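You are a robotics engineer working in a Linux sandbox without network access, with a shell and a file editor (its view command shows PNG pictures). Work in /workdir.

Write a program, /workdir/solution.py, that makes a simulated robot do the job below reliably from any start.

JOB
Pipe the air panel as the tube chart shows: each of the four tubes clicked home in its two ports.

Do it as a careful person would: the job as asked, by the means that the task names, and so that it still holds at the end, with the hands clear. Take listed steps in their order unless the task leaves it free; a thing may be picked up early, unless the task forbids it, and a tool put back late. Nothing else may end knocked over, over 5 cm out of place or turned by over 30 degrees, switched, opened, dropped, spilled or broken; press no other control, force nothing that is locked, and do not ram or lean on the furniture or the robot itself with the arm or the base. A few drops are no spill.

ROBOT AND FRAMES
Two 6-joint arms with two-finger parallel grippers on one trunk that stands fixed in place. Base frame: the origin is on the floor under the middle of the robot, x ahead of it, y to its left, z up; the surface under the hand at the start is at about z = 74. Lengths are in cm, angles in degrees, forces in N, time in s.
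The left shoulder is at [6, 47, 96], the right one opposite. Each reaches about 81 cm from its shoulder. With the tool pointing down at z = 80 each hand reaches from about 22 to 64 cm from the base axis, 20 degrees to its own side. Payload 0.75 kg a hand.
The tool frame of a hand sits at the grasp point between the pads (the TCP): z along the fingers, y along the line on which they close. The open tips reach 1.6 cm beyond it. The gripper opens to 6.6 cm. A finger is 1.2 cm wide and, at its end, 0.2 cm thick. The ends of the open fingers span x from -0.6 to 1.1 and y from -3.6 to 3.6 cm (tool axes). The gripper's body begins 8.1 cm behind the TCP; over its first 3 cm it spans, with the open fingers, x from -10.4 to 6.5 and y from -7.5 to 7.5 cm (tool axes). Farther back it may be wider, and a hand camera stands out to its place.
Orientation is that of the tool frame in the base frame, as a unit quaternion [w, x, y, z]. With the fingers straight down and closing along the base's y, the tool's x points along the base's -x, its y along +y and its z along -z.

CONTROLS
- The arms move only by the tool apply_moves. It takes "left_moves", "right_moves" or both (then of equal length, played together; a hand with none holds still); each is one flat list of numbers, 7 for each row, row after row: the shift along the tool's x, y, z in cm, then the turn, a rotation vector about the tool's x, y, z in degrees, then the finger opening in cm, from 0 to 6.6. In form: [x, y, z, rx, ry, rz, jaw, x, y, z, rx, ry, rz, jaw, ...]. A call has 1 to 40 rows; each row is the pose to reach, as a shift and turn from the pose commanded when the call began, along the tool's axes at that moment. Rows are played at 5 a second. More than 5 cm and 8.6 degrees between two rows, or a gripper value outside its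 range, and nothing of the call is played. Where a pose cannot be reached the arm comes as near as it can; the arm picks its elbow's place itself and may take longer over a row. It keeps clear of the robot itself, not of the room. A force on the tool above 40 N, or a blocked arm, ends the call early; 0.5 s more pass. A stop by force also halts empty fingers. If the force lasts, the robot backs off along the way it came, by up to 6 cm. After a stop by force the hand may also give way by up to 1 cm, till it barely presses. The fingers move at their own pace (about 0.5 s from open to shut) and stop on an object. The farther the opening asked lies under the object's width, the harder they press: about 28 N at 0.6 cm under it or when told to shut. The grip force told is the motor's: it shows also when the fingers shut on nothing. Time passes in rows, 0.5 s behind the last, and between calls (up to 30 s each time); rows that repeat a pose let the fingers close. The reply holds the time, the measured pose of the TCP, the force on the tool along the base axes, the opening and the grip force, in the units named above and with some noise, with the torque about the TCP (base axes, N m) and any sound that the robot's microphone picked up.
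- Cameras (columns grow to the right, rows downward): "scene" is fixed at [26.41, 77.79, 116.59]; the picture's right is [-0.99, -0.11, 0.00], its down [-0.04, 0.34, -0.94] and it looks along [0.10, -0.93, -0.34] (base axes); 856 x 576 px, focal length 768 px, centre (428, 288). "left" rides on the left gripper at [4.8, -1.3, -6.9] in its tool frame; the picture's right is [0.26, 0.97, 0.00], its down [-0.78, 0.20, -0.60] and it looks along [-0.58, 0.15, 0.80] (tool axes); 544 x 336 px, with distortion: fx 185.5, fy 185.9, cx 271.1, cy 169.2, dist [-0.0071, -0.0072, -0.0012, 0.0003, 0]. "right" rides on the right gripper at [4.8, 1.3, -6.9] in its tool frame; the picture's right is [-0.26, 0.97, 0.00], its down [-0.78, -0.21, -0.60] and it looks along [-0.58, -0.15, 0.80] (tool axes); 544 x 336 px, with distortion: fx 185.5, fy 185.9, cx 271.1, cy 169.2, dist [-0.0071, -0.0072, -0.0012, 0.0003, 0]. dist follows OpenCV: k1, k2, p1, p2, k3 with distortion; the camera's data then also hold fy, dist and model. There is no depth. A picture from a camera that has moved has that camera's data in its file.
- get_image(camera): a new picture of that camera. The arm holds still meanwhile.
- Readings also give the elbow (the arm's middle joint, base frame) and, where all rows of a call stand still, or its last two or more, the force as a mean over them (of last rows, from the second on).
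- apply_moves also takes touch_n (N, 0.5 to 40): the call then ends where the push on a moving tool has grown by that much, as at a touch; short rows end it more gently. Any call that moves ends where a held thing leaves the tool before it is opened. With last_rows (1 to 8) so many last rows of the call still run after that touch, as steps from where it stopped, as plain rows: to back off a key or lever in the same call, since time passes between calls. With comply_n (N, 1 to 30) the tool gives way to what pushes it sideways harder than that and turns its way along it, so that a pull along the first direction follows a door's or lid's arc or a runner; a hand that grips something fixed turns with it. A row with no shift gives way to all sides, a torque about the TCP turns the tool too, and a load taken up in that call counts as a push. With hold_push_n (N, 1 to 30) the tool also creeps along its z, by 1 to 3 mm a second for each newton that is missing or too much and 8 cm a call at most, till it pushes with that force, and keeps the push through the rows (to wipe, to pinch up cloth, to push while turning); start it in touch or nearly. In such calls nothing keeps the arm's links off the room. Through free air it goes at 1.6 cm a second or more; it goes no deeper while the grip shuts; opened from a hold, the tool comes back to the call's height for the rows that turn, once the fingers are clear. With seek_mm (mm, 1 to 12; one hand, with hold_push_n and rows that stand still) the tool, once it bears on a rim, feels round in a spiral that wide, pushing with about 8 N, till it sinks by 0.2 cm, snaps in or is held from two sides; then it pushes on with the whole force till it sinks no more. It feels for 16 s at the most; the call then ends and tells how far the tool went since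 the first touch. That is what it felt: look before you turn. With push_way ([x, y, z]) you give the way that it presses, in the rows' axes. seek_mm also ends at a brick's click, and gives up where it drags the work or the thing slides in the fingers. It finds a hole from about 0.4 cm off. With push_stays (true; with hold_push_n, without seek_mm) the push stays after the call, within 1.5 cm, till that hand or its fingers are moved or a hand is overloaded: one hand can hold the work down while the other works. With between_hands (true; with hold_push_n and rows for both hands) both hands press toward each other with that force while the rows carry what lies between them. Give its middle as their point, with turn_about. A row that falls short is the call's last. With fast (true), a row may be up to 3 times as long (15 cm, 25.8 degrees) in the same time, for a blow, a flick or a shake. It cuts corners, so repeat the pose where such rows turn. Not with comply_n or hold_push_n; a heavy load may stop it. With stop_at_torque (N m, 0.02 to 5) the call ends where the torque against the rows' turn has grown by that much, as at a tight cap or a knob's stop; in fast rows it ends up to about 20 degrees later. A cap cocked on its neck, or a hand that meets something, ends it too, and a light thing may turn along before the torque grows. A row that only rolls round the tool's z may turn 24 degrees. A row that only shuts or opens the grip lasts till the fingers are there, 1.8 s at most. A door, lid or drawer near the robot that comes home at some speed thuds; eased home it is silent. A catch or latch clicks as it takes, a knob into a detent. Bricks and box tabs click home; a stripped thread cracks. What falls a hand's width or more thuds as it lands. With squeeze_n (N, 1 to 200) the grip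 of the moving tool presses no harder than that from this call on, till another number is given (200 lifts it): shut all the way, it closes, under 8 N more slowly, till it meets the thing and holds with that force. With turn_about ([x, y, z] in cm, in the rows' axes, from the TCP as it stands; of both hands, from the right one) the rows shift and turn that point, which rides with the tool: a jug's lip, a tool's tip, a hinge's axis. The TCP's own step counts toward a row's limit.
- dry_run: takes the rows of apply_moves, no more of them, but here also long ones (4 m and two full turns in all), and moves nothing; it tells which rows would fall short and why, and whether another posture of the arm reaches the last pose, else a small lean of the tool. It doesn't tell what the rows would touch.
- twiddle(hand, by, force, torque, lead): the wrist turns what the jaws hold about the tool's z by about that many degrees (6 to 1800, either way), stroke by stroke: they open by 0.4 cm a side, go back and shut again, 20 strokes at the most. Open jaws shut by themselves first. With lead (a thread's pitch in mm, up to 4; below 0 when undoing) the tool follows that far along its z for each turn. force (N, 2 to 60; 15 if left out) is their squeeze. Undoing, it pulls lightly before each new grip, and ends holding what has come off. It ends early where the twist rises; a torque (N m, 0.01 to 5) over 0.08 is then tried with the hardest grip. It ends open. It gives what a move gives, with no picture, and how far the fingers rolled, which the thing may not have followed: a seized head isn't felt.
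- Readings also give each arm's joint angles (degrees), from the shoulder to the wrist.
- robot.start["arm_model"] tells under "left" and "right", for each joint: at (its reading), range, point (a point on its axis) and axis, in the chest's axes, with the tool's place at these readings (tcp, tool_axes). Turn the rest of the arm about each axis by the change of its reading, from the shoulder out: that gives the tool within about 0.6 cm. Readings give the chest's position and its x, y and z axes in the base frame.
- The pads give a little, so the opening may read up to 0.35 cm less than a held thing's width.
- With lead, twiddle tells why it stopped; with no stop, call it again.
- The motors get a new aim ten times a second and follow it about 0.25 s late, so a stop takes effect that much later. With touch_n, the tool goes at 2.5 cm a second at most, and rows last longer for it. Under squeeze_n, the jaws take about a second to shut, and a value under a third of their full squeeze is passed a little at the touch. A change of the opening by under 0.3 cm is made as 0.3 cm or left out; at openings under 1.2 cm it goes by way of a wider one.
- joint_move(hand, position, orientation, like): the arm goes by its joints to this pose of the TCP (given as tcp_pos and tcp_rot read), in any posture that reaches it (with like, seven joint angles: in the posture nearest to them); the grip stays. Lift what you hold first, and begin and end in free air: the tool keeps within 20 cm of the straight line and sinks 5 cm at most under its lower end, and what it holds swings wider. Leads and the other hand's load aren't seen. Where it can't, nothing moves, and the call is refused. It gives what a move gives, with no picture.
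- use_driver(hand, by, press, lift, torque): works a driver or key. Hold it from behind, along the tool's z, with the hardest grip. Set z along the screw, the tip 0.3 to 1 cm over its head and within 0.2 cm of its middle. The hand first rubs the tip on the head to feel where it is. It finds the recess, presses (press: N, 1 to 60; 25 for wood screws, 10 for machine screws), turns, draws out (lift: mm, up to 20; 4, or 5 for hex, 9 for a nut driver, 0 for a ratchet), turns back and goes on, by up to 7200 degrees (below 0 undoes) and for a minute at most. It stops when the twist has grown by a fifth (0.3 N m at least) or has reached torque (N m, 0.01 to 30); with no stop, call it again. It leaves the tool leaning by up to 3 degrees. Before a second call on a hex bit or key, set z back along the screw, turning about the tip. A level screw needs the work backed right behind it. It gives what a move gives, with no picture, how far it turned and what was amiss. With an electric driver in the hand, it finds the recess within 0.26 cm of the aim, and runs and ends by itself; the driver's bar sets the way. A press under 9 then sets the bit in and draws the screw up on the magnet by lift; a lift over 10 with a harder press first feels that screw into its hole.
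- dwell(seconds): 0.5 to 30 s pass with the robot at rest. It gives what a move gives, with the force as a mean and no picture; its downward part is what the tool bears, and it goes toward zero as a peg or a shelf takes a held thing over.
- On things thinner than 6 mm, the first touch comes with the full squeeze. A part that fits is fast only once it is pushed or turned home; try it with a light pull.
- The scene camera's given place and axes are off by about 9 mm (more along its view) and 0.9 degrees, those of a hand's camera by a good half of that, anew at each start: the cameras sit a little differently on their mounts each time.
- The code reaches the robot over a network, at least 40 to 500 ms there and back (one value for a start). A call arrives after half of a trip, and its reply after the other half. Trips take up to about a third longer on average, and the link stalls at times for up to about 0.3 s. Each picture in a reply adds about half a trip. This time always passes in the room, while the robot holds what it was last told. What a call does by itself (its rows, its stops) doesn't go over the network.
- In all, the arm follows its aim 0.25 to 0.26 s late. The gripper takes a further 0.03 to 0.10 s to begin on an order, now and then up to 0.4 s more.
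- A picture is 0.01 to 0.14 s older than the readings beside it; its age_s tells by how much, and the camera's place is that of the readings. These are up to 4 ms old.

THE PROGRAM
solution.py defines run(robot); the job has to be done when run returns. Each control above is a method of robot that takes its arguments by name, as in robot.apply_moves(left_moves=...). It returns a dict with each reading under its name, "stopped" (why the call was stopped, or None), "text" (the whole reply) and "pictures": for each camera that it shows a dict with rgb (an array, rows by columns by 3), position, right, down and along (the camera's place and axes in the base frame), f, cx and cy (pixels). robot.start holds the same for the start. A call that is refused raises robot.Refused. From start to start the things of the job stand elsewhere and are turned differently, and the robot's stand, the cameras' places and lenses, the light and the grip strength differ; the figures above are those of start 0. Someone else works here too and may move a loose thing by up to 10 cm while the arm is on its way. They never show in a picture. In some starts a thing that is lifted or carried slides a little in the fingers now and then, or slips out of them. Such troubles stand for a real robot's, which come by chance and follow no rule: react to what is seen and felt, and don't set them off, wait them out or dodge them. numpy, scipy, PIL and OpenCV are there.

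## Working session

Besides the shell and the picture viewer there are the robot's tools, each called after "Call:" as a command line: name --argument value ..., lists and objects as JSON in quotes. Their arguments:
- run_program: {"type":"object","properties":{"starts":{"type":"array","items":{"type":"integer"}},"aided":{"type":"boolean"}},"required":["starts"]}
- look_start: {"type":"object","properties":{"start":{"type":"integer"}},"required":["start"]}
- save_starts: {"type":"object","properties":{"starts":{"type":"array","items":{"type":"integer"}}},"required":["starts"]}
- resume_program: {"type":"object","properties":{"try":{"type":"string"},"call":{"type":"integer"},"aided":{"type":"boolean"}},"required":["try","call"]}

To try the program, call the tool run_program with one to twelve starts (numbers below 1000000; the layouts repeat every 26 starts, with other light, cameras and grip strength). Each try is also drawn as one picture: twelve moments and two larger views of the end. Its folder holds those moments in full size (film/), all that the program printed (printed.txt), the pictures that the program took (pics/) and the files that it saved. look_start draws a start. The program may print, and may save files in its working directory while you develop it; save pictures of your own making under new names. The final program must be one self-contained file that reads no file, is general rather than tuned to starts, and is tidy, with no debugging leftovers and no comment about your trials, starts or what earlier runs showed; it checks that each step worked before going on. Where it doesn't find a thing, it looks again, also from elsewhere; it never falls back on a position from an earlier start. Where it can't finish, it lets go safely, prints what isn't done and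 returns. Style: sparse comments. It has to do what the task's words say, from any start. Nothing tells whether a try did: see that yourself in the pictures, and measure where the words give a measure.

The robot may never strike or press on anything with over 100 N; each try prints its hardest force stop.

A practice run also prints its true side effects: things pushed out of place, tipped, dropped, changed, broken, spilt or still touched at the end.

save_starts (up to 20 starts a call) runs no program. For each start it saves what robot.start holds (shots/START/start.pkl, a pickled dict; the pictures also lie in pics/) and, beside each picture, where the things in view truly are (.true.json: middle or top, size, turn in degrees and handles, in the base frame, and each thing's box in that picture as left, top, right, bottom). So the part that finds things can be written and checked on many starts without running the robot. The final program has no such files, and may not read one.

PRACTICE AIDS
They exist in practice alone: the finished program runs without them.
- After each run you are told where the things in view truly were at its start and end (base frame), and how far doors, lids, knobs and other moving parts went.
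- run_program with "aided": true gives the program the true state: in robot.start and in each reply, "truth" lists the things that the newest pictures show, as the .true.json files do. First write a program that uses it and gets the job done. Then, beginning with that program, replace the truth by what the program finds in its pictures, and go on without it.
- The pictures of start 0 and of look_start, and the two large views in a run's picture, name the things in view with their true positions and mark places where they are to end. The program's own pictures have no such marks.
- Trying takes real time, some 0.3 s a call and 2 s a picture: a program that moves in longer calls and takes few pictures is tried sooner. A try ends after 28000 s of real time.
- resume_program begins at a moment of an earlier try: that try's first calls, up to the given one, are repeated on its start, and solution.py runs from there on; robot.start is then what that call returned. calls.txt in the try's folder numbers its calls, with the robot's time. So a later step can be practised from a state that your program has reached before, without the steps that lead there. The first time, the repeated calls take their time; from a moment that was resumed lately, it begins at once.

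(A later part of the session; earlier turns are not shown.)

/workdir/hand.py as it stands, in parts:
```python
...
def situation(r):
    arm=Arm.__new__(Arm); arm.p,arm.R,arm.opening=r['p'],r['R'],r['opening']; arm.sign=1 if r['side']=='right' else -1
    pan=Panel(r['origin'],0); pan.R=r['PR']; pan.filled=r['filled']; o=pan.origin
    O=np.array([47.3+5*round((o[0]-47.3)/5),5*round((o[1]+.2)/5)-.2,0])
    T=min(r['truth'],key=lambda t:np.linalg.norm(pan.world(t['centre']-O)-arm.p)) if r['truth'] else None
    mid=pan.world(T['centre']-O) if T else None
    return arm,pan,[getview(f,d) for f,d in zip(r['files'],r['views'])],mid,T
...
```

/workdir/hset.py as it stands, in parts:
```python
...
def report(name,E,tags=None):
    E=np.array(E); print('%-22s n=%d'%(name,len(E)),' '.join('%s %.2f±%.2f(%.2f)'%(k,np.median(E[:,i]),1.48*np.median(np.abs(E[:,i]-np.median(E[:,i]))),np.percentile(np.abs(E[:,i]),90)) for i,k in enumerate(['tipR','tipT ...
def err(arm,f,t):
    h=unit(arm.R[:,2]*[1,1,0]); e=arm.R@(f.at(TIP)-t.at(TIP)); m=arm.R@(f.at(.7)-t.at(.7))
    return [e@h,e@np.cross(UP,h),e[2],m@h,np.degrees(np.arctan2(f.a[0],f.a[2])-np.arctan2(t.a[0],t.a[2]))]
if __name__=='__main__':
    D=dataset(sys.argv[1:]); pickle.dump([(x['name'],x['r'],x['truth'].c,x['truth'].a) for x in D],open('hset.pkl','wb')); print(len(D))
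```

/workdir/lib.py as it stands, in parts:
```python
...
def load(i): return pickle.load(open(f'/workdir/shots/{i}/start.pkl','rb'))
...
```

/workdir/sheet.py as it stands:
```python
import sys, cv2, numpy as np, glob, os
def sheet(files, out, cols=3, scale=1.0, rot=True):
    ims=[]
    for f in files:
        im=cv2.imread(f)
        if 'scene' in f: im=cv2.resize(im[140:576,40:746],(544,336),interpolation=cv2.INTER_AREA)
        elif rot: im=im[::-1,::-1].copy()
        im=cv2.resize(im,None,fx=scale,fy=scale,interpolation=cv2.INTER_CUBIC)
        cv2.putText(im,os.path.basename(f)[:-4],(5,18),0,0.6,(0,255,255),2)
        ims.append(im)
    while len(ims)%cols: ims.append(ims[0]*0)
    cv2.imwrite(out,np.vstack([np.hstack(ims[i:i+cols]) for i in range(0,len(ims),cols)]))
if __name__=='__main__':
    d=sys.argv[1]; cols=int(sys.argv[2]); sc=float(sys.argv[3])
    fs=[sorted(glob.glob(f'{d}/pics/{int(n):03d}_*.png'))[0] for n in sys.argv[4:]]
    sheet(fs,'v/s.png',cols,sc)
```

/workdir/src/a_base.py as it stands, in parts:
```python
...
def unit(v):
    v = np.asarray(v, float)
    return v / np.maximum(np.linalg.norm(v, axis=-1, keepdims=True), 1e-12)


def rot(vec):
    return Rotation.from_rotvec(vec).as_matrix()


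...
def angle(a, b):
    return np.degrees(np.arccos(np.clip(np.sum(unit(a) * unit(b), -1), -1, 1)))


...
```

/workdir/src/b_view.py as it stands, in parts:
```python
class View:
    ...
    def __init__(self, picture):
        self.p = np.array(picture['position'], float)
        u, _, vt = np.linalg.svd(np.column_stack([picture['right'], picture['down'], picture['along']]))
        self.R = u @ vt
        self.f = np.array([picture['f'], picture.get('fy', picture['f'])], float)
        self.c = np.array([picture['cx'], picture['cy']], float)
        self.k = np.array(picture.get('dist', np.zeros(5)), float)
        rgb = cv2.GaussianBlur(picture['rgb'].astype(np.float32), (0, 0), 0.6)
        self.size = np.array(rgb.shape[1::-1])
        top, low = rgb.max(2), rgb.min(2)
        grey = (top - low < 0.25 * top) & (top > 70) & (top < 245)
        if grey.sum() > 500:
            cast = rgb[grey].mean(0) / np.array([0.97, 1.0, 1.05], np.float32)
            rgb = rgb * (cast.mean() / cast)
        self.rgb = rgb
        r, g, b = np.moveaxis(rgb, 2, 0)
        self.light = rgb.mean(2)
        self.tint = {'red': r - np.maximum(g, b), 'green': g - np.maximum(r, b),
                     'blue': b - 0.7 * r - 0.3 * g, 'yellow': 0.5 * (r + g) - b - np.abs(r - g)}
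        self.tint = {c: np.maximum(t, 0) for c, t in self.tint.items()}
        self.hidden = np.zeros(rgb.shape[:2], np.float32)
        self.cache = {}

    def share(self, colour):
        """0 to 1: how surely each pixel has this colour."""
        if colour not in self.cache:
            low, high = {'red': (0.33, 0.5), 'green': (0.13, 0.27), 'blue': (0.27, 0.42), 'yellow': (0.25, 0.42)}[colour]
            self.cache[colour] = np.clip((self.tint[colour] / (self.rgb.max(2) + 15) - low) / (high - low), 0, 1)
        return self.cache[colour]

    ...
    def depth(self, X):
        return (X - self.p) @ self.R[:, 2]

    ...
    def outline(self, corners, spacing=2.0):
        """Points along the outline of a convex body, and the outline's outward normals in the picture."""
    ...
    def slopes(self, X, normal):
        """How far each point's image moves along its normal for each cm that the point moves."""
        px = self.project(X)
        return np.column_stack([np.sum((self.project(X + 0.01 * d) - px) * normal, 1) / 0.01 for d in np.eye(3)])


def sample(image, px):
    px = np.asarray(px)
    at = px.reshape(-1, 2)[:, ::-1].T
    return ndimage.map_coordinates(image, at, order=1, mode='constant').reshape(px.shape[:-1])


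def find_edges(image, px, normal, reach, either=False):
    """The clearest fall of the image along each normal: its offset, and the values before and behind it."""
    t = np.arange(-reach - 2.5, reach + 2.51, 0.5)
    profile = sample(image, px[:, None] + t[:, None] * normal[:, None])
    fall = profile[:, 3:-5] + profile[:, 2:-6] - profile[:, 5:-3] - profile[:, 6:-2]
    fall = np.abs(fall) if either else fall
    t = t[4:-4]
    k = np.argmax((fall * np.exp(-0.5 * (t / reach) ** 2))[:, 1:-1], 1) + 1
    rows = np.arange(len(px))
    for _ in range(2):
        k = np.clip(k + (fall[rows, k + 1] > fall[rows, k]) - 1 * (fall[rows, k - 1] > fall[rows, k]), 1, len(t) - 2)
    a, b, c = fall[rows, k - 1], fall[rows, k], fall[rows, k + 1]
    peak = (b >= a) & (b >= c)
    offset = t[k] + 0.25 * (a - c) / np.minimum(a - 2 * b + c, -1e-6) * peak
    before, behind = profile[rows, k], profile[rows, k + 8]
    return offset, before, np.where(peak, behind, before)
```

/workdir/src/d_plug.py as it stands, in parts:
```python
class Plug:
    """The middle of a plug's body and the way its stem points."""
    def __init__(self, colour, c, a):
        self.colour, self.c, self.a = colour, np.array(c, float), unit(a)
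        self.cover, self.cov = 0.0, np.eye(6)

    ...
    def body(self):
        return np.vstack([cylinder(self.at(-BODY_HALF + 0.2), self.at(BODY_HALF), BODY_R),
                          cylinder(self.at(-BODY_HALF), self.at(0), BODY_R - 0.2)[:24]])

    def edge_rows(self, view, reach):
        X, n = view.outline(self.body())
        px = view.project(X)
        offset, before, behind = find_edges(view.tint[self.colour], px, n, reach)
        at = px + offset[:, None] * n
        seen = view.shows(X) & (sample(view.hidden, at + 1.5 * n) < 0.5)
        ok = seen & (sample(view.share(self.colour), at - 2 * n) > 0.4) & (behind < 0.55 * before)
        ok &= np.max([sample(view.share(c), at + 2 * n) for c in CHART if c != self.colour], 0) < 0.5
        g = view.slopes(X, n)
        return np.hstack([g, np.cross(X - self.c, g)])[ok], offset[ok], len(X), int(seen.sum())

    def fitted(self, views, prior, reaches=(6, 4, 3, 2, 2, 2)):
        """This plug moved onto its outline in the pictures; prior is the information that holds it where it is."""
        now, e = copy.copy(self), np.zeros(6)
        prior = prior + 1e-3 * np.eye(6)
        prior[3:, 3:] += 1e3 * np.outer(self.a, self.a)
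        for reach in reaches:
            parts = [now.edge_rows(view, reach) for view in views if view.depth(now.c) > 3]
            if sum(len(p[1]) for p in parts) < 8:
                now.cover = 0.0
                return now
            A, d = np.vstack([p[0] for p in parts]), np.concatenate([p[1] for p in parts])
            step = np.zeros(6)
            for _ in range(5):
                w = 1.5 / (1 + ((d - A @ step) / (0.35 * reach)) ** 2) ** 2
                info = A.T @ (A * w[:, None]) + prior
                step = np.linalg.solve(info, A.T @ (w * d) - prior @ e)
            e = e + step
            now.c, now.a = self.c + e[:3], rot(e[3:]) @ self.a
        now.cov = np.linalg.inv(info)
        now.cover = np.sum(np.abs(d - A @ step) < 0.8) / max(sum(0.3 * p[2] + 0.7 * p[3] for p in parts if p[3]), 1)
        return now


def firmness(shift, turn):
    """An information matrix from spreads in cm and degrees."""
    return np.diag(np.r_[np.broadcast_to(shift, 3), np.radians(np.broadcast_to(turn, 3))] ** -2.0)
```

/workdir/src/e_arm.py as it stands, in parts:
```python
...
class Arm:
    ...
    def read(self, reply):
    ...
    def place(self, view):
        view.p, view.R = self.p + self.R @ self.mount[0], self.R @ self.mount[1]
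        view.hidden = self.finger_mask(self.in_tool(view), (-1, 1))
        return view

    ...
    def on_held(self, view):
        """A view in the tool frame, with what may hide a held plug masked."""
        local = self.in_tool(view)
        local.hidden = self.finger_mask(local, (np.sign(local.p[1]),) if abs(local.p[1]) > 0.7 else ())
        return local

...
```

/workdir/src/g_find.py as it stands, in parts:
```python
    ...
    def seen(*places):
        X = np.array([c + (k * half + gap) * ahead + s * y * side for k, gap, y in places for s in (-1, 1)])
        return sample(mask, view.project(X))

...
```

```bash
cd /workdir && python3 - <<'E'
s=open('src/d_plug.py').read()
s=s.replace('''        g = view.slopes(X, n)
        return np.hstack([g, np.cross(X - self.c, g)])[ok], offset[ok], len(X), int(seen.sum())
''','''        # A bright background bleeds over the colour's edge; the edge of the light's power stays in place.
        glare = (sample(view.light, at + 3 * n) + 10) / (sample(view.light, at - 2 * n) + 10)
        offset = offset + np.clip(2 * glare - 2.6, 0, 1) * find_edges(view.power, at, -n, 1.5)[0] * -1
        g = view.slopes(X, n)
        return np.hstack([g, np.cross(X - self.c, g)])[ok], offset[ok], len(X), int(seen.sum())
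'''.replace("offset + np.clip(2 * glare - 2.6, 0, 1) * find_edges(view.power, at, -n, 1.5)[0] * -1","offset - np.clip(2 * glare - 2.6, 0, 1) * find_edges(view.power, at, -n, 1.5)[0]"))
s=s.replace('''    def fitted(self, views, prior, reaches=(6, 4, 3, 2, 2, 2)):''','''    def fitted(self, views, prior, reaches=(6, 4, 3, 2, 2, 2), trust=(1.5, 1.5, 1.5)):''')
s=s.replace('''            parts = [now.edge_rows(view, reach) for view in views if view.depth(now.c) > 3]
''','''            parts = [now.edge_rows(view, reach) for view in views]
''')
s=s.replace('''                w = 1.5 / (1 + ((d - A @ step) / (0.35 * reach)) ** 2) ** 2
''','''                w = np.repeat(trust[:len(parts)], [len(p[1]) for p in parts]) / (1 + ((d - A @ step) / (0.35 * reach)) ** 2) ** 2
''')
s=s.replace('''        now.cov = np.linalg.inv(info)
        now.cover = np.sum(np.abs(d - A @ step) < 0.8) / max(sum(0.3 * p[2] + 0.7 * p[3] for p in parts if p[3]), 1)
''','''        now.agreed = [int(np.sum(np.abs(p[1] - p[0] @ step) < 0.8)) for p in parts]
        now.cover = sum(now.agreed) / max(sum(0.3 * p[2] + 0.7 * p[3] for p in parts if p[3]), 1)
''')
s=s.replace("now.cover = 0.0\n","now.cover, now.agreed = 0.0, [0] * len(views)\n")
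s=s.replace("self.cover, self.cov = 0.0, np.eye(6)","self.cover, self.agreed = 0.0, []")
s=s.replace("X, n = view.outline(self.body())","X, n = view.outline(self.body(), 1.5)")
open('src/d_plug.py','w').write(s)
s=open('src/b_view.py').read()
s=s.replace("        self.light = rgb.mean(2)\n","        self.light = rgb.mean(2)\n        self.power = (self.light / 255) ** 2.5\n")
s=s.replace("np.minimum(a - 2 * b + c, -1e-6)","np.minimum(a - 2 * b + c, -1e-9)")
open('src/b_view.py','w').write(s)
E
cat > h4.py <<'E'
from hset import *
D=pickle.load(open('hset.pkl','rb')); S=[]; rng=np.random.default_rng(0)
for name,r,c,a in D[::2]:
    arm,pan,views,mid,T=situation(r); t=Plug(r['colour'],c,a); V=[arm.on_held(v) for v in views]
    blocked=angle(arm.R[:,2]*[1,1,0],(views[1].p-arm.p)*[1,1,0])>110
    for v in V: v.share('red');v.share('green');v.share('blue');v.share('yellow'); v.tint={r['colour']:v.tint[r['colour']]}; v.rgb=None
    g=Plug(t.colour,t.c+rng.normal(size=3)*[.25,0,.25],rot([0,rng.normal()*.12,0])@t.a); g.c[1]=0
    S.append((name,arm,t,V,g,blocked))
def est(g,V,w,dil,multi):
    V=[V[0],copy.copy(V[1])]
    if dil: V[1].hidden=cv2.dilate(V[1].hidden,np.ones((dil,dil)))
    own=g.fitted(V[:1],firmness([.5,.05,.5],[2,10,2]),(9,6,4,3,2,2))
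    ray=unit(own.c-V[0].p)
    fits=[Plug(g.colour,own.c+d*ray,own.a).fitted(V,firmness([.5,.05,.5],[2,10,2]),(5,4,3,2,2,2),(w,1.5)) for d in multi]
    return own,max(fits,key=lambda f:f.agreed[1])
for w,dil,multi in [(.05,0,[0]),(.15,0,[0]),(.4,0,[0]),(.15,3,[0]),(.15,5,[0]),(.15,3,[0,-.4,.4])]:
    R={}; N={}
    for name,arm,t,V,g,bl in S:
        own,f=est(g,V,w,dil,multi); R.setdefault(bl,[]).append(err(arm,f,t)); N.setdefault(bl,[]).append(f.agreed[1]); R.setdefault('own',[]).append(err(arm,own,t))
        if len(multi)>1 and abs(R[bl][-1][0])>.17: print(name,bl,f.agreed,np.array(R[bl][-1]))
    for kk,v in R.items():
        if kk!='own' or w==.05: report(f'{w} {dil} {len(multi)} {kk}',v)
    print('   edges',np.percentile(N[False],[0,10,50,90]),np.percentile(N[True],[50,90,100]))
E
python3 h4.py
```

```text
0.05 0 1 False         n=105 tipR 0.04±0.07(0.13) tipT 0.03±0.06(0.10) tipZ 0.02±0.03(0.07) midR 0.02±0.04(0.06) slant -0.52±1.50(3.73)
0.05 0 1 own           n=121 tipR -0.04±0.22(0.44) tipT 0.02±0.06(0.11) tipZ 0.03±0.05(0.12) midR -0.03±0.13(0.24) slant 0.40±2.99(7.97)
0.05 0 1 True          n=16 tipR -0.21±0.14(0.64) tipT 0.00±0.06(0.11) tipZ 0.06±0.04(0.09) midR -0.17±0.09(0.37) slant 0.72±2.16(8.73)
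   edges [ 7.  17.  26.  30.6] [ 0. 10. 13.]
0.15 0 1 False         n=105 tipR 0.04±0.07(0.13) tipT 0.02±0.06(0.10) tipZ 0.01±0.03(0.06) midR 0.02±0.04(0.06) slant -0.67±1.52(3.56)
0.15 0 1 True          n=16 tipR -0.21±0.14(0.65) tipT 0.01±0.06(0.11) tipZ 0.05±0.05(0.09) midR -0.17±0.08(0.38) slant 0.78±2.29(8.65)
   edges [ 4.  17.  26.  30.6] [ 0.   9.5 13. ]
0.4 0 1 False          n=105 tipR 0.03±0.07(0.14) tipT 0.02±0.06(0.10) tipZ 0.02±0.03(0.06) midR 0.01±0.04(0.06) slant -0.84±1.57(3.55)
0.4 0 1 True           n=16 tipR -0.20±0.14(0.64) tipT 0.01±0.06(0.12) tipZ 0.05±0.05(0.09) midR -0.18±0.08(0.37) slant 0.84±2.41(8.76)
   edges [ 4.  16.4 25.  30. ] [ 0.   9.5 13. ]
0.15 3 1 False         n=105 tipR 0.03±0.07(0.14) tipT 0.02±0.06(0.10) tipZ 0.01±0.03(0.07) midR 0.01±0.04(0.06) slant -0.48±1.55(3.96)
0.15 3 1 True          n=16 tipR -0.21±0.14(0.63) tipT 0.01±0.06(0.11) tipZ 0.05±0.05(0.09) midR -0.17±0.08(0.37) slant 0.78±2.29(8.51)
   edges [ 4. 15. 23. 29.] [ 0.  8. 11.]
0.15 5 1 False         n=105 tipR 0.02±0.09(0.21) tipT 0.02±0.06(0.10) tipZ 0.02±0.04(0.07) midR 0.01±0.04(0.07) slant -0.38±1.70(4.44)
0.15 5 1 True          n=16 tipR -0.21±0.14(0.63) tipT 0.01±0.06(0.11) tipZ 0.05±0.05(0.09) midR -0.17±0.08(0.37) slant 0.76±2.26(8.48)
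   edges [ 3.  10.  18.  27.6] [ 0.  8. 11.]
013_start0:350 False [31, 30] [ 0.27 -0.04 -0.05 -0.06 -9.32]
013_start0:363 False [35, 30] [  0.59  -0.03  -0.04   0.04 -15.98]
013_start0:377 False [29, 30] [  0.35  -0.05  -0.02  -0.04 -11.48]
013_start0:383 False [25, 32] [  0.44  -0.08  -0.01   0.01 -12.63]
013_start1:163 False [81, 28] [-0.17 -0.11  0.03 -0.01  4.05]
013_start1:221 False [33, 21] [ 0.32  0.08 -0.14  0.44  3.51]
013_start1:266 False [44, 13] [-0.84  0.01  0.25  0.09 28.31]
013_start1:340 True [71, 0] [-0.21  0.02 -0.04 -0.25 -1.29]
013_start1:387 True [68, 0] [-0.21  0.06  0.08 -0.18  0.89]
013_start1:400 True [65, 0] [-0.23 -0.03  0.06 -0.2   0.85]
013_start1:406 True [48, 9] [-1.04 -0.27  0.11 -0.68 10.48]
013_start1:444 True [64, 4] [-0.86 -0.13  0.1  -0.5  10.45]
013_start1:461 True [68, 3] [-0.26  0.06  0.07 -0.23  0.72]
013_start1:477 True [62, 0] [-0.17 -0.    0.02 -0.14  0.88]
013_start14:946 True [48, 0] [-0.44  0.    0.09 -0.19  7.29]
013_start14:960 True [35, 0] [-0.31  0.05 -0.09 -0.22  2.65]
013_start14:970 True [31, 11] [  0.65  -0.12   0.56   0.19 -15.37]
0.15 3 3 False         n=105 tipR 0.03±0.08(0.14) tipT 0.02±0.06(0.11) tipZ 0.01±0.04(0.06) midR 0.02±0.04(0.06) slant -0.48±1.60(3.55)
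0.15 3 3 True          n=16 tipR -0.19±0.16(0.75) tipT 0.01±0.06(0.13) tipZ 0.07±0.04(0.10) midR -0.17±0.11(0.38) slant 0.59±2.40(10.46)
   edges [ 5.  16.  24.  29.6] [ 0. 10. 11.]
```

```bash
cd /workdir && grep -B7 "cannot be taken" runs/013_start0/notes.txt | grep -E "found|cost|pipe|plug \(|off" | cut -c1-170 | head -24; grep -B12 "not settle" runs/013_start14/notes.txt | grep -E "pipe|plug \(|off" | cut -c1-170|head -12; tail -12 runs/013_start1/notes.txt | cut -c1-150; sed -n 20,24p runs/013_start14/notes.txt | cut -c1-150;  head -8 runs/013_start14/notes.txt | cut -c1-170
```

```text
205 p78 489s found red ([29.27 3.36 74.75] [-0.32 -0.95 0.01] 1.94) ([40.15 -5.54 74.78] [-0.22 -0.96 -0.15] 1.67)
205 p78 489s cost 4.01
205 p78 489s ==== pipe right red [40.15 -5.54 74.78] 76 A
208 p79 500s   plug ([40.13 -5.71 74.66] [-0.29 -0.94 -0.18] 0.91) ([40.14 -5.69 74.60] [-0.29 -0.95 -0.13] 0.89)
208 p79 500s   off [-0.77 -0.13 3.82] [-8.80 2.42 -4.06]
215 p82 512s found red ([29.27 3.36 74.88] [-0.28 -0.96 -0.06] 1.95) ([40.10 -5.60 74.89] [-0.26 -0.96 -0.10] 1.60)
215 p82 512s cost 8.44
215 p82 512s ==== pipe right red [40.10 -5.60 74.89] 76 A
218 p83 523s   plug ([40.11 -5.74 74.74] [-0.30 -0.94 -0.14] 0.92) ([40.13 -5.71 74.64] [-0.30 -0.95 -0.09] 0.90)
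218 p83 523s   off [-0.67 0.21 3.94] [-5.44 1.81 -2.15]
611 p201 1452s found green ([34.03 -4.67 75.06] [-0.93 0.32 -0.19] 1.95) ([33.96 -24.58 75.27] [-0.93 -0.37 -0.04] 1.66)
611 p201 1452s cost 1.69
611 p201 1452s ==== pipe right green [34.03 -4.67 75.06] 60 B
614 p202 1462s   plug ([33.90 -4.59 75.03] [-0.92 0.35 -0.19] 0.88)
614 p202 1462s   off [-1.81 -0.35 3.33] [3.84 11.18 -1.72]
682 p224 1613s found green ([32.37 0.49 74.99] [-0.95 -0.26 -0.15] 1.92)
682 p224 1613s cost 2.48
682 p224 1613s ==== pipe right green [32.37 0.49 74.99] 76 PULL
685 p225 1624s   plug ([32.25 0.41 75.04] [-0.95 -0.31 -0.07] 0.89) ([32.32 0.42 74.90] [-0.95 -0.31 0.03] 0.91)
685 p225 1624s   off [-0.49 -0.05 3.81] [-2.32 8.37 3.19]
692 p228 1634s found green ([32.36 0.55 75.04] [-0.90 -0.38 -0.20] 1.91)
692 p228 1634s cost 5.89
692 p228 1634s ==== pipe right green [32.36 0.55 75.04] 68 PULL
695 p229 1643s   plug ([32.27 0.41 75.02] [-0.93 -0.32 -0.20] 0.91) ([32.29 0.42 74.93] [-0.95 -0.32 0.02] 0.91)
 79 p29 178s   plug ([40.30 4.73 75.98] [-0.88 0.10 -0.46] 0.54) ([41.51 4.89 75.14] [-0.99 0.10 -0.03] 0.43)
 79 p29 178s   off [-2.23 2.11 2.45] [-0.59 0.61 5.45]
 81 p30 182s   plug ([40.17 4.69 75.99] [-0.88 0.10 -0.47] 0.56) ([39.89 4.85 75.21] [-1.00 0.01 0.04] 0.50)
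 81 p30 182s   off [-1.45 2.01 1.57] [0.35 -0.53 2.94]
 83 p31 185s   plug ([40.14 4.68 76.03] [-0.87 0.10 -0.49] 0.56) ([41.92 4.86 74.84] [-0.99 0.04 -0.13] 0.47)
 83 p31 185s   off [-1.29 1.69 1.28] [-0.55 -1.42 2.27]
 85 p32 189s   plug ([40.13 4.68 76.03] [-0.87 0.10 -0.49] 0.51) ([39.82 4.75 75.68] [-0.97 0.05 -0.23] 0.65)
 85 p32 189s   off [-1.19 1.35 0.84] [1.62 15.85 6.25]
892 p294 1850s   plug ([38.88 4.78 75.22] [-0.94 0.25 -0.23] 0.54) ([38.91 4.73 75.08] [-0.95 0.30 -0.07] 0.47)
892 p294 1850s   off [0.94 -2.56 -2.07] [-0.07 -0.48 -5.91]
894 p295 1853s   plug ([38.85 4.80 75.34] [-0.93 0.25 -0.28] 0.81) ([38.96 4.77 75.35] [-0.95 0.25 -0.20] 0.68)
894 p295 1853s   off [1.32 -2.03 -1.37] [-0.53 -2.49 -2.83]
542 p161 1124s   look left 110 [0.06 0.02 -0.04]
543 p162 1124s   look right 42 [-0.05 -0.05 -0.03]
543 p162 1124s found yellow
547 p164 1133s   look left 147 [-0.09 0.07 -0.03]
548 p165 1133s   look right 164 [-0.03 0.01 0.01]
548 p165 1133s found yellow ([42.93 5.57 76.47] [-0.37 -0.35 -0.86] 1.82)
552 p167 1141s   look left 86 [0.01 0.10 -0.02]
553 p168 1141s   look right 68 [0.02 -0.02 0.02]
553 p168 1141s found yellow ([42.87 5.63 76.56] [-0.42 -0.33 -0.84] 1.85)
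557 p170 1147s   look left 99 [0.07 -0.06 0.00]
558 p171 1147s   look right 104 [0.02 0.08 -0.09]
558 p171 1147s found yellow ([42.88 5.60 76.48] [-0.33 -0.42 -0.84] 1.39)
 15 p6  36s   off [-0.02 -0.03 -0.05] [0.09 -0.02 -0.24]
 16 p6  39s   down [-0.14 0.14 0.41]
 17 p6  42s   down [-0.09 0.14 0.01] [-4.60 4.00 3.60]
 18 p6  43s   grip 1.35 [0.20 0.00 1.02] [0.93 0.00 0.38]
 20 p7  46s   look left 0 [0.00 0.00 0.00]
  0 p0   0s init left 85 [-0.05 -0.15 0.66]
  0 p0   0s init right 198 [0.07 0.47 0.21]
  0 p0   0s panel [46.95 -9.83 0.00] 0.92 [0.56 -2.77 -0.19 0.00 0.01 0.00]
  0 p0   0s found red ([39.08 -19.19 75.01] [0.19 -0.98 -0.09] 1.34) ([34.75 12.04 74.85] [-0.02 0.98 -0.18] 1.20)
  0 p0   0s cost 3.21
  0 p0   0s ==== pipe right red [34.75 12.04 74.85] 52 A
  3 p1  12s   look right 13 [0.00 0.00 0.00]
  3 p1  12s   plug
```

```bash
cd /workdir && cat > ps.py <<'E'
# ps.py run cols scale p-numbers...  (p numbers as in notes)
import sys,glob
from sheet import sheet
d='runs/'+sys.argv[1]
F=sorted((f for f in glob.glob(f'{d}/pics/*.png') if not f.split('/')[-1].startswith('000_')),key=lambda f:int(f.split('/')[-1].split('_')[0]))
sheet([F[int(n)-1] for n in sys.argv[4:]],'v/s.png',int(sys.argv[2]),float(sys.argv[3]))
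E
python3 ps.py 013_start14 3 0.8 1 28 29 30 31 32 105 110 296
```

```text
(no output)
```

View /workdir/v/s.png

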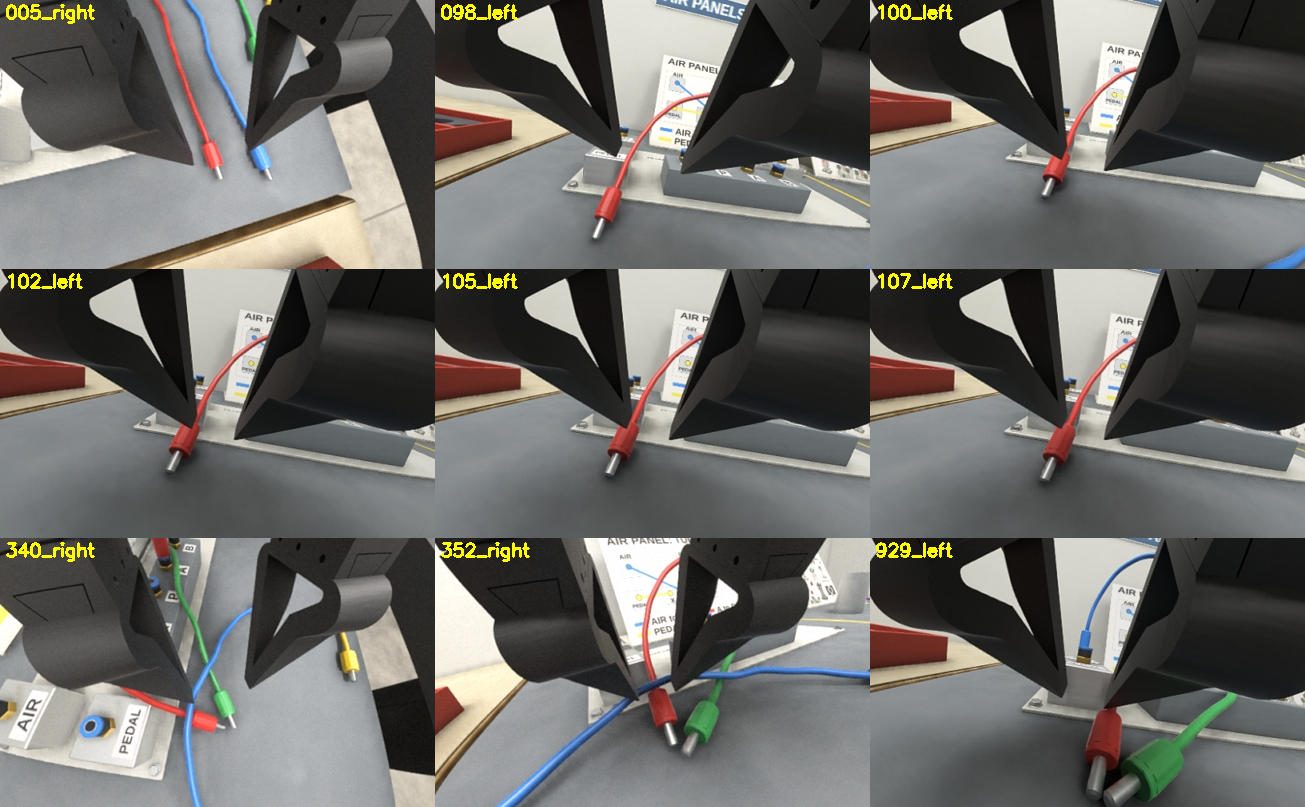

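```bash
cd /workdir && ls && wc -l src/*.py main.py && cat mk.sh main.py src/a_base.py src/b_view.py src/x_log.py
```

```text
ba1.py
ba2.pkl
ba2.py
ba3.py
cal.py
cam.py
collect.py
dev.py
e1.py
e2.py
e3.py
e4.py
e5.py
e6.py
fing.py
fric.py
h1.py
h2.py
h3.py
h4.py
hand.py
hset.pkl
hset.py
kin.py
lib.py
main.py
mk.sh
mont.py
pics
ps.py
rp.py
runs
sheet.py
shots
solution.py
src
start0
stiff.py
stiff2.py
stiff3.py
t1.py
t2.py
t3.py
t4.py
t5.py
t6.py
t7.py
t8.py
t9.py
v
zoom.py
   72 src/a_base.py
  125 src/b_view.py
  159 src/c_panel.py
   56 src/d_plug.py
  237 src/e_arm.py
   91 src/f_room.py
   94 src/g_find.py
  123 src/h_plan.py
  271 src/i_job.py
   34 src/x_log.py
   10 main.py
 1272 total
#!/bin/bash
# mk.sh exp.py [run-dir]  -> solution.py (dev build; embeds the start of that run for resumes)
cat src/[a-x]_*.py > solution.py
if [ -n "$2" ]; then python3 - "$2" >> solution.py <<'PY'
import pickle,sys,zlib,base64
s=pickle.load(open(f'runs/{sys.argv[1]}/log.pkl','rb'))[0][2]
s['pictures'].pop('scene')
print('import zlib, base64\nSTART = zlib.decompress(base64.b64decode(%r))'%base64.b64encode(zlib.compress(pickle.dumps(s))))
PY
fi
cat $1 >> solution.py
def run(robot):
    robot = Log(robot); job = None
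    try:
        job = Job(robot)
        job.work()
    except Exception:
        note(traceback.format_exc()); print(traceback.format_exc()[-400:])
    finally:
        robot.save(); open('notes.txt', 'w').write('\n'.join(NOTES))
        print('troubles:', [n.split('trouble ')[1][:40] for n in NOTES if '!!!!' in n])
"""Pipes the air panel: eight plugs, each picked up with a leaning hand, stood upright and clicked into its port."""
import copy
import itertools

import cv2
import numpy as np
from scipy import ndimage
from scipy.spatial.transform import Rotation

UP = np.array([0.0, 0.0, 1.0])
TABLE = 74.0

CHART = {'red': ('A', 'PUSH'), 'green': ('B', 'PULL'), 'blue': ('P', 'AIR'), 'yellow': ('X', 'PEDAL')}

# The panel in its own frame: x to the back, y to the left, from the middle of the valve's ports.
PORTS = {'X': (0, 6.75), 'P': (0, 2.25), 'A': (0, -2.25), 'B': (0, -6.75),
         'PEDAL': (0, 16.26), 'AIR': (8.41, 16.26), 'PUSH': (8.41, -2.76), 'PULL': (8.41, -15.76)}
PLATE = (-4.33, 12.21, -21.76, 20.27)
BLOCKS = [(-3.0, 1.8, -9.2, 9.2), (-3.0, 1.85, 13.85, 18.65), (5.5, 10.35, 13.85, 18.65), (5.5, 10.35, -17.95, -0.7)]
PLATE_TOP, BLOCK_TOP, NUT_TOP, COLLAR_FOOT, MOUTH = 74.3, 78.01, 78.5, 79.35, 79.62
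COLLAR_R, BARREL_R, NUT_R = 0.705, 0.6, 0.7
LABEL_X, LABEL_HALF = (-2.71, -1.17), (0.84, 1.93)

# A plug, along its axis from the middle of its body.
BODY_R, BODY_HALF, STEM_R, TIP = 0.76, 1.3, 0.28, 2.7


class Trouble(Exception):
    """A step did not work."""


def unit(v):
    v = np.asarray(v, float)
    return v / np.maximum(np.linalg.norm(v, axis=-1, keepdims=True), 1e-12)


def rot(vec):
    return Rotation.from_rotvec(vec).as_matrix()


def rotvec(R):
    return Rotation.from_matrix(R).as_rotvec()


def heading(deg):
    return np.array([np.cos(np.radians(deg)), np.sin(np.radians(deg)), 0.0])


def angle(a, b):
    return np.degrees(np.arccos(np.clip(np.sum(unit(a) * unit(b), -1), -1, 1)))


def across(axis):
    a = unit(np.cross(axis, np.eye(3)[np.argmin(np.abs(axis))]))
    return a, np.cross(axis, a)


def cylinder(start, end, radius, n=24):
    a, b = across(unit(end - start))
    t = np.linspace(0, 2 * np.pi, n, endpoint=False)[:, None]
    ring = radius * (a * np.cos(t) + b * np.sin(t))
    return np.vstack([start + ring, end + ring])


def tool_axes(azimuth, lean):
    """Fingers down with the tool's -x towards the azimuth, then raised towards it by the lean."""
    h, t = heading(azimuth), np.radians(lean)
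    z = h * np.sin(t) - UP * np.cos(t)
    x = -h * np.cos(t) - UP * np.sin(t)
    return np.column_stack([x, np.cross(z, x), z])


class View:
    """A picture with its camera's pose (p, R) and its colour maps."""

    def __init__(self, picture):
        self.p = np.array(picture['position'], float)
        u, _, vt = np.linalg.svd(np.column_stack([picture['right'], picture['down'], picture['along']]))
        self.R = u @ vt
        self.f = np.array([picture['f'], picture.get('fy', picture['f'])], float)
        self.c = np.array([picture['cx'], picture['cy']], float)
        self.k = np.array(picture.get('dist', np.zeros(5)), float)
        rgb = cv2.GaussianBlur(picture['rgb'].astype(np.float32), (0, 0), 0.6)
        self.size = np.array(rgb.shape[1::-1])
        top, low = rgb.max(2), rgb.min(2)
        grey = (top - low < 0.25 * top) & (top > 70) & (top < 245)
        if grey.sum() > 500:
            cast = rgb[grey].mean(0) / np.array([0.97, 1.0, 1.05], np.float32)
            rgb = rgb * (cast.mean() / cast)
        self.rgb = rgb
        r, g, b = np.moveaxis(rgb, 2, 0)
        self.light = rgb.mean(2)
        self.power = (self.light / 255) ** 2.5
        self.tint = {'red': r - np.maximum(g, b), 'green': g - np.maximum(r, b),
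                     'blue': b - 0.7 * r - 0.3 * g, 'yellow': 0.5 * (r + g) - b - np.abs(r - g)}
        self.tint = {c: np.maximum(t, 0) for c, t in self.tint.items()}
        self.hidden = np.zeros(rgb.shape[:2], np.float32)
        self.cache = {}

    def share(self, colour):
        """0 to 1: how surely each pixel has this colour."""
        if colour not in self.cache:
            low, high = {'red': (0.33, 0.5), 'green': (0.13, 0.27), 'blue': (0.27, 0.42), 'yellow': (0.25, 0.42)}[colour]
            self.cache[colour] = np.clip((self.tint[colour] / (self.rgb.max(2) + 15) - low) / (high - low), 0, 1)
        return self.cache[colour]

    def moved(self, e):
        """The same picture from a camera shifted by e[:3] and turned by e[3:] (radians)."""
        other = copy.copy(self)
        other.p, other.R = self.p + e[:3], rot(e[3:]) @ self.R
        return other

    def warp(self, n):
        k1, k2, p1, p2, k3 = self.k
        x, y = n[..., 0], n[..., 1]
        r2 = np.minimum(x * x + y * y, 4.0)
        g = r2 * (k1 + r2 * (k2 + r2 * k3))
        return np.stack([x * g + 2 * p1 * x * y + p2 * (r2 + 2 * x * x), y * g + p1 * (r2 + 2 * y * y) + 2 * p2 * x * y], -1)

    def pixel(self, local):
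        n = np.clip(local[..., :2] / np.maximum(local[..., 2:], 0.05), -9, 9)
        return (n + self.warp(n)) * self.f + self.c

    def project(self, X):
        return self.pixel((X - self.p) @ self.R)

    def depth(self, X):
        return (X - self.p) @ self.R[:, 2]

    def ray(self, px):
        n = d = (np.asarray(px, float) - self.c) / self.f
        for _ in range(8):
            n = d - self.warp(n)
        return unit(np.concatenate([n, np.ones_like(n[..., :1])], -1) @ self.R.T)

    def on_level(self, px, z):
        v = self.ray(px)
        return self.p + v * (z - self.p[2]) / np.minimum(v[..., 2:], -1e-3)

    def inside(self, px, margin=0):
        return np.all((px >= margin) & (px <= self.size - 1 - margin), -1)

    def shows(self, X, margin=3):
        px = self.project(X)
        return self.inside(px, margin) & (self.depth(X) > 1.5) & (sample(self.hidden, px) < 0.5)

    def paint(self, image, corners, value=1):
        """Fills the outline of a convex body."""
        px = np.round(np.clip(self.project(corners), -4000, 4000) * 4).astype(np.int32)
        cv2.fillConvexPoly(image, cv2.convexHull(px), value, shift=2)

    def outline(self, corners, spacing=2.0):
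        """Points along the outline of a convex body, and the outline's outward normals in the picture."""
        px = self.project(corners)
        a = cv2.convexHull(px.astype(np.float32), returnPoints=False)[:, 0]
        b = np.roll(a, -1)
        side = px[b] - px[a]
        length = np.linalg.norm(side, axis=1)
        run = np.r_[0, np.cumsum(length)]
        at = np.linspace(0, run[-1], int(np.clip(run[-1] / spacing, 8, 120)) + 2)[1:-1]
        k = np.clip(np.searchsorted(run, at) - 1, 0, len(a) - 1)
        part = ((at - run[k]) / np.maximum(length[k], 1e-9))[:, None]
        X = corners[a[k]] * (1 - part) + corners[b[k]] * part
        normal = unit(side[k][:, ::-1] * [1, -1])
        normal *= np.sign(np.sum(normal * (self.project(X) - px.mean(0)), 1))[:, None]
        return X, normal

    def slopes(self, X, normal):
        """How far each point's image moves along its normal for each cm that the point moves."""
        px = self.project(X)
        return np.column_stack([np.sum((self.project(X + 0.01 * d) - px) * normal, 1) / 0.01 for d in np.eye(3)])


def sample(image, px):
    px = np.asarray(px)
    at = px.reshape(-1, 2)[:, ::-1].T
    return ndimage.map_coordinates(image, at, order=1, mode='constant').reshape(px.shape[:-1])


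def find_edges(image, px, normal, reach, either=False):
    """The clearest fall of the image along each normal: its offset, and the values before and behind it."""
    t = np.arange(-reach - 2.5, reach + 2.51, 0.5)
    profile = sample(image, px[:, None] + t[:, None] * normal[:, None])
    fall = profile[:, 3:-5] + profile[:, 2:-6] - profile[:, 5:-3] - profile[:, 6:-2]
    fall = np.abs(fall) if either else fall
    t = t[4:-4]
    k = np.argmax((fall * np.exp(-0.5 * (t / reach) ** 2))[:, 1:-1], 1) + 1
    rows = np.arange(len(px))
    for _ in range(2):
        k = np.clip(k + (fall[rows, k + 1] > fall[rows, k]) - 1 * (fall[rows, k - 1] > fall[rows, k]), 1, len(t) - 2)
    a, b, c = fall[rows, k - 1], fall[rows, k], fall[rows, k + 1]
    peak = (b >= a) & (b >= c)
    offset = t[k] + 0.25 * (a - c) / np.minimum(a - 2 * b + c, -1e-9) * peak
    before, behind = profile[rows, k], profile[rows, k + 8]
    return offset, before, np.where(peak, behind, before)


import pickle, time, traceback
ROBOT = []
class Log:
    def __init__(self, robot):
        self.r = robot; self.start = robot.start; self.Refused = robot.Refused; self.items = [('start', {}, robot.start)]; self.t = 0; self.pics = 0
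        ROBOT[:] = [self]
    def __getattr__(self, name):
        f = getattr(self.r, name)
        def g(**kw):
            out = f(**kw)
            small = dict(out); small['pictures'] = {c: {k: v for k, v in p.items() if k != 'rgb'} for c, p in out['pictures'].items()}
            self.items.append((name, kw, small)); self.t = out.get('t', self.t); self.pics += name == 'get_image'
            return out
        return g
    def save(self):
        pickle.dump(self.items, open('log.pkl', 'wb'))
NOTES = []
def fmt(x):
    if isinstance(x, float): return '%.2f' % x
    if isinstance(x, np.ndarray): return '[' + ' '.join('%.2f' % v for v in x.ravel()) + ']'
    if isinstance(x, tuple): return '(' + ' '.join(map(fmt, x)) + ')'
    return str(x)
def note(*a):
    r = ROBOT[0] if ROBOT else None
    NOTES.append(('%3d p%d %3.0fs ' % (len(r.items) - 1, r.pics, r.t) if r else '') + ' '.join(map(fmt, a)))
def extra(r):
    return [l[:170] for l in r['text'].split('\n') if not l.startswith(('t:', 'left_', 'right_', 'chest', 'left joints', 'right joints'))]
def dev_truth(job, arm, fit):
    T = [t for t in ROBOT[0].items[-1][2].get('truth') or [] if t['name'] == fit.colour + ' tube plug']
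    if T:
        m = job.panel.local(arm.at(fit.at(0.7))); o = job.panel.origin
        m = m + [47.3 + 5 * round((o[0] - 47.3) / 5), 5 * round((o[1] + .2) / 5) - .2, 0]
        t = min(T, key=lambda t: np.linalg.norm(m - t['centre'])); h = unit(arm.R[:, 2] * [1, 1, 0]); e = m - t['centre']
        note('      est-truth rad/tan/z', np.array([e @ h, e @ np.cross(UP, h), e[2]]), 'tilt', angle(arm.R @ fit.a, -UP), t['tilt'])
```

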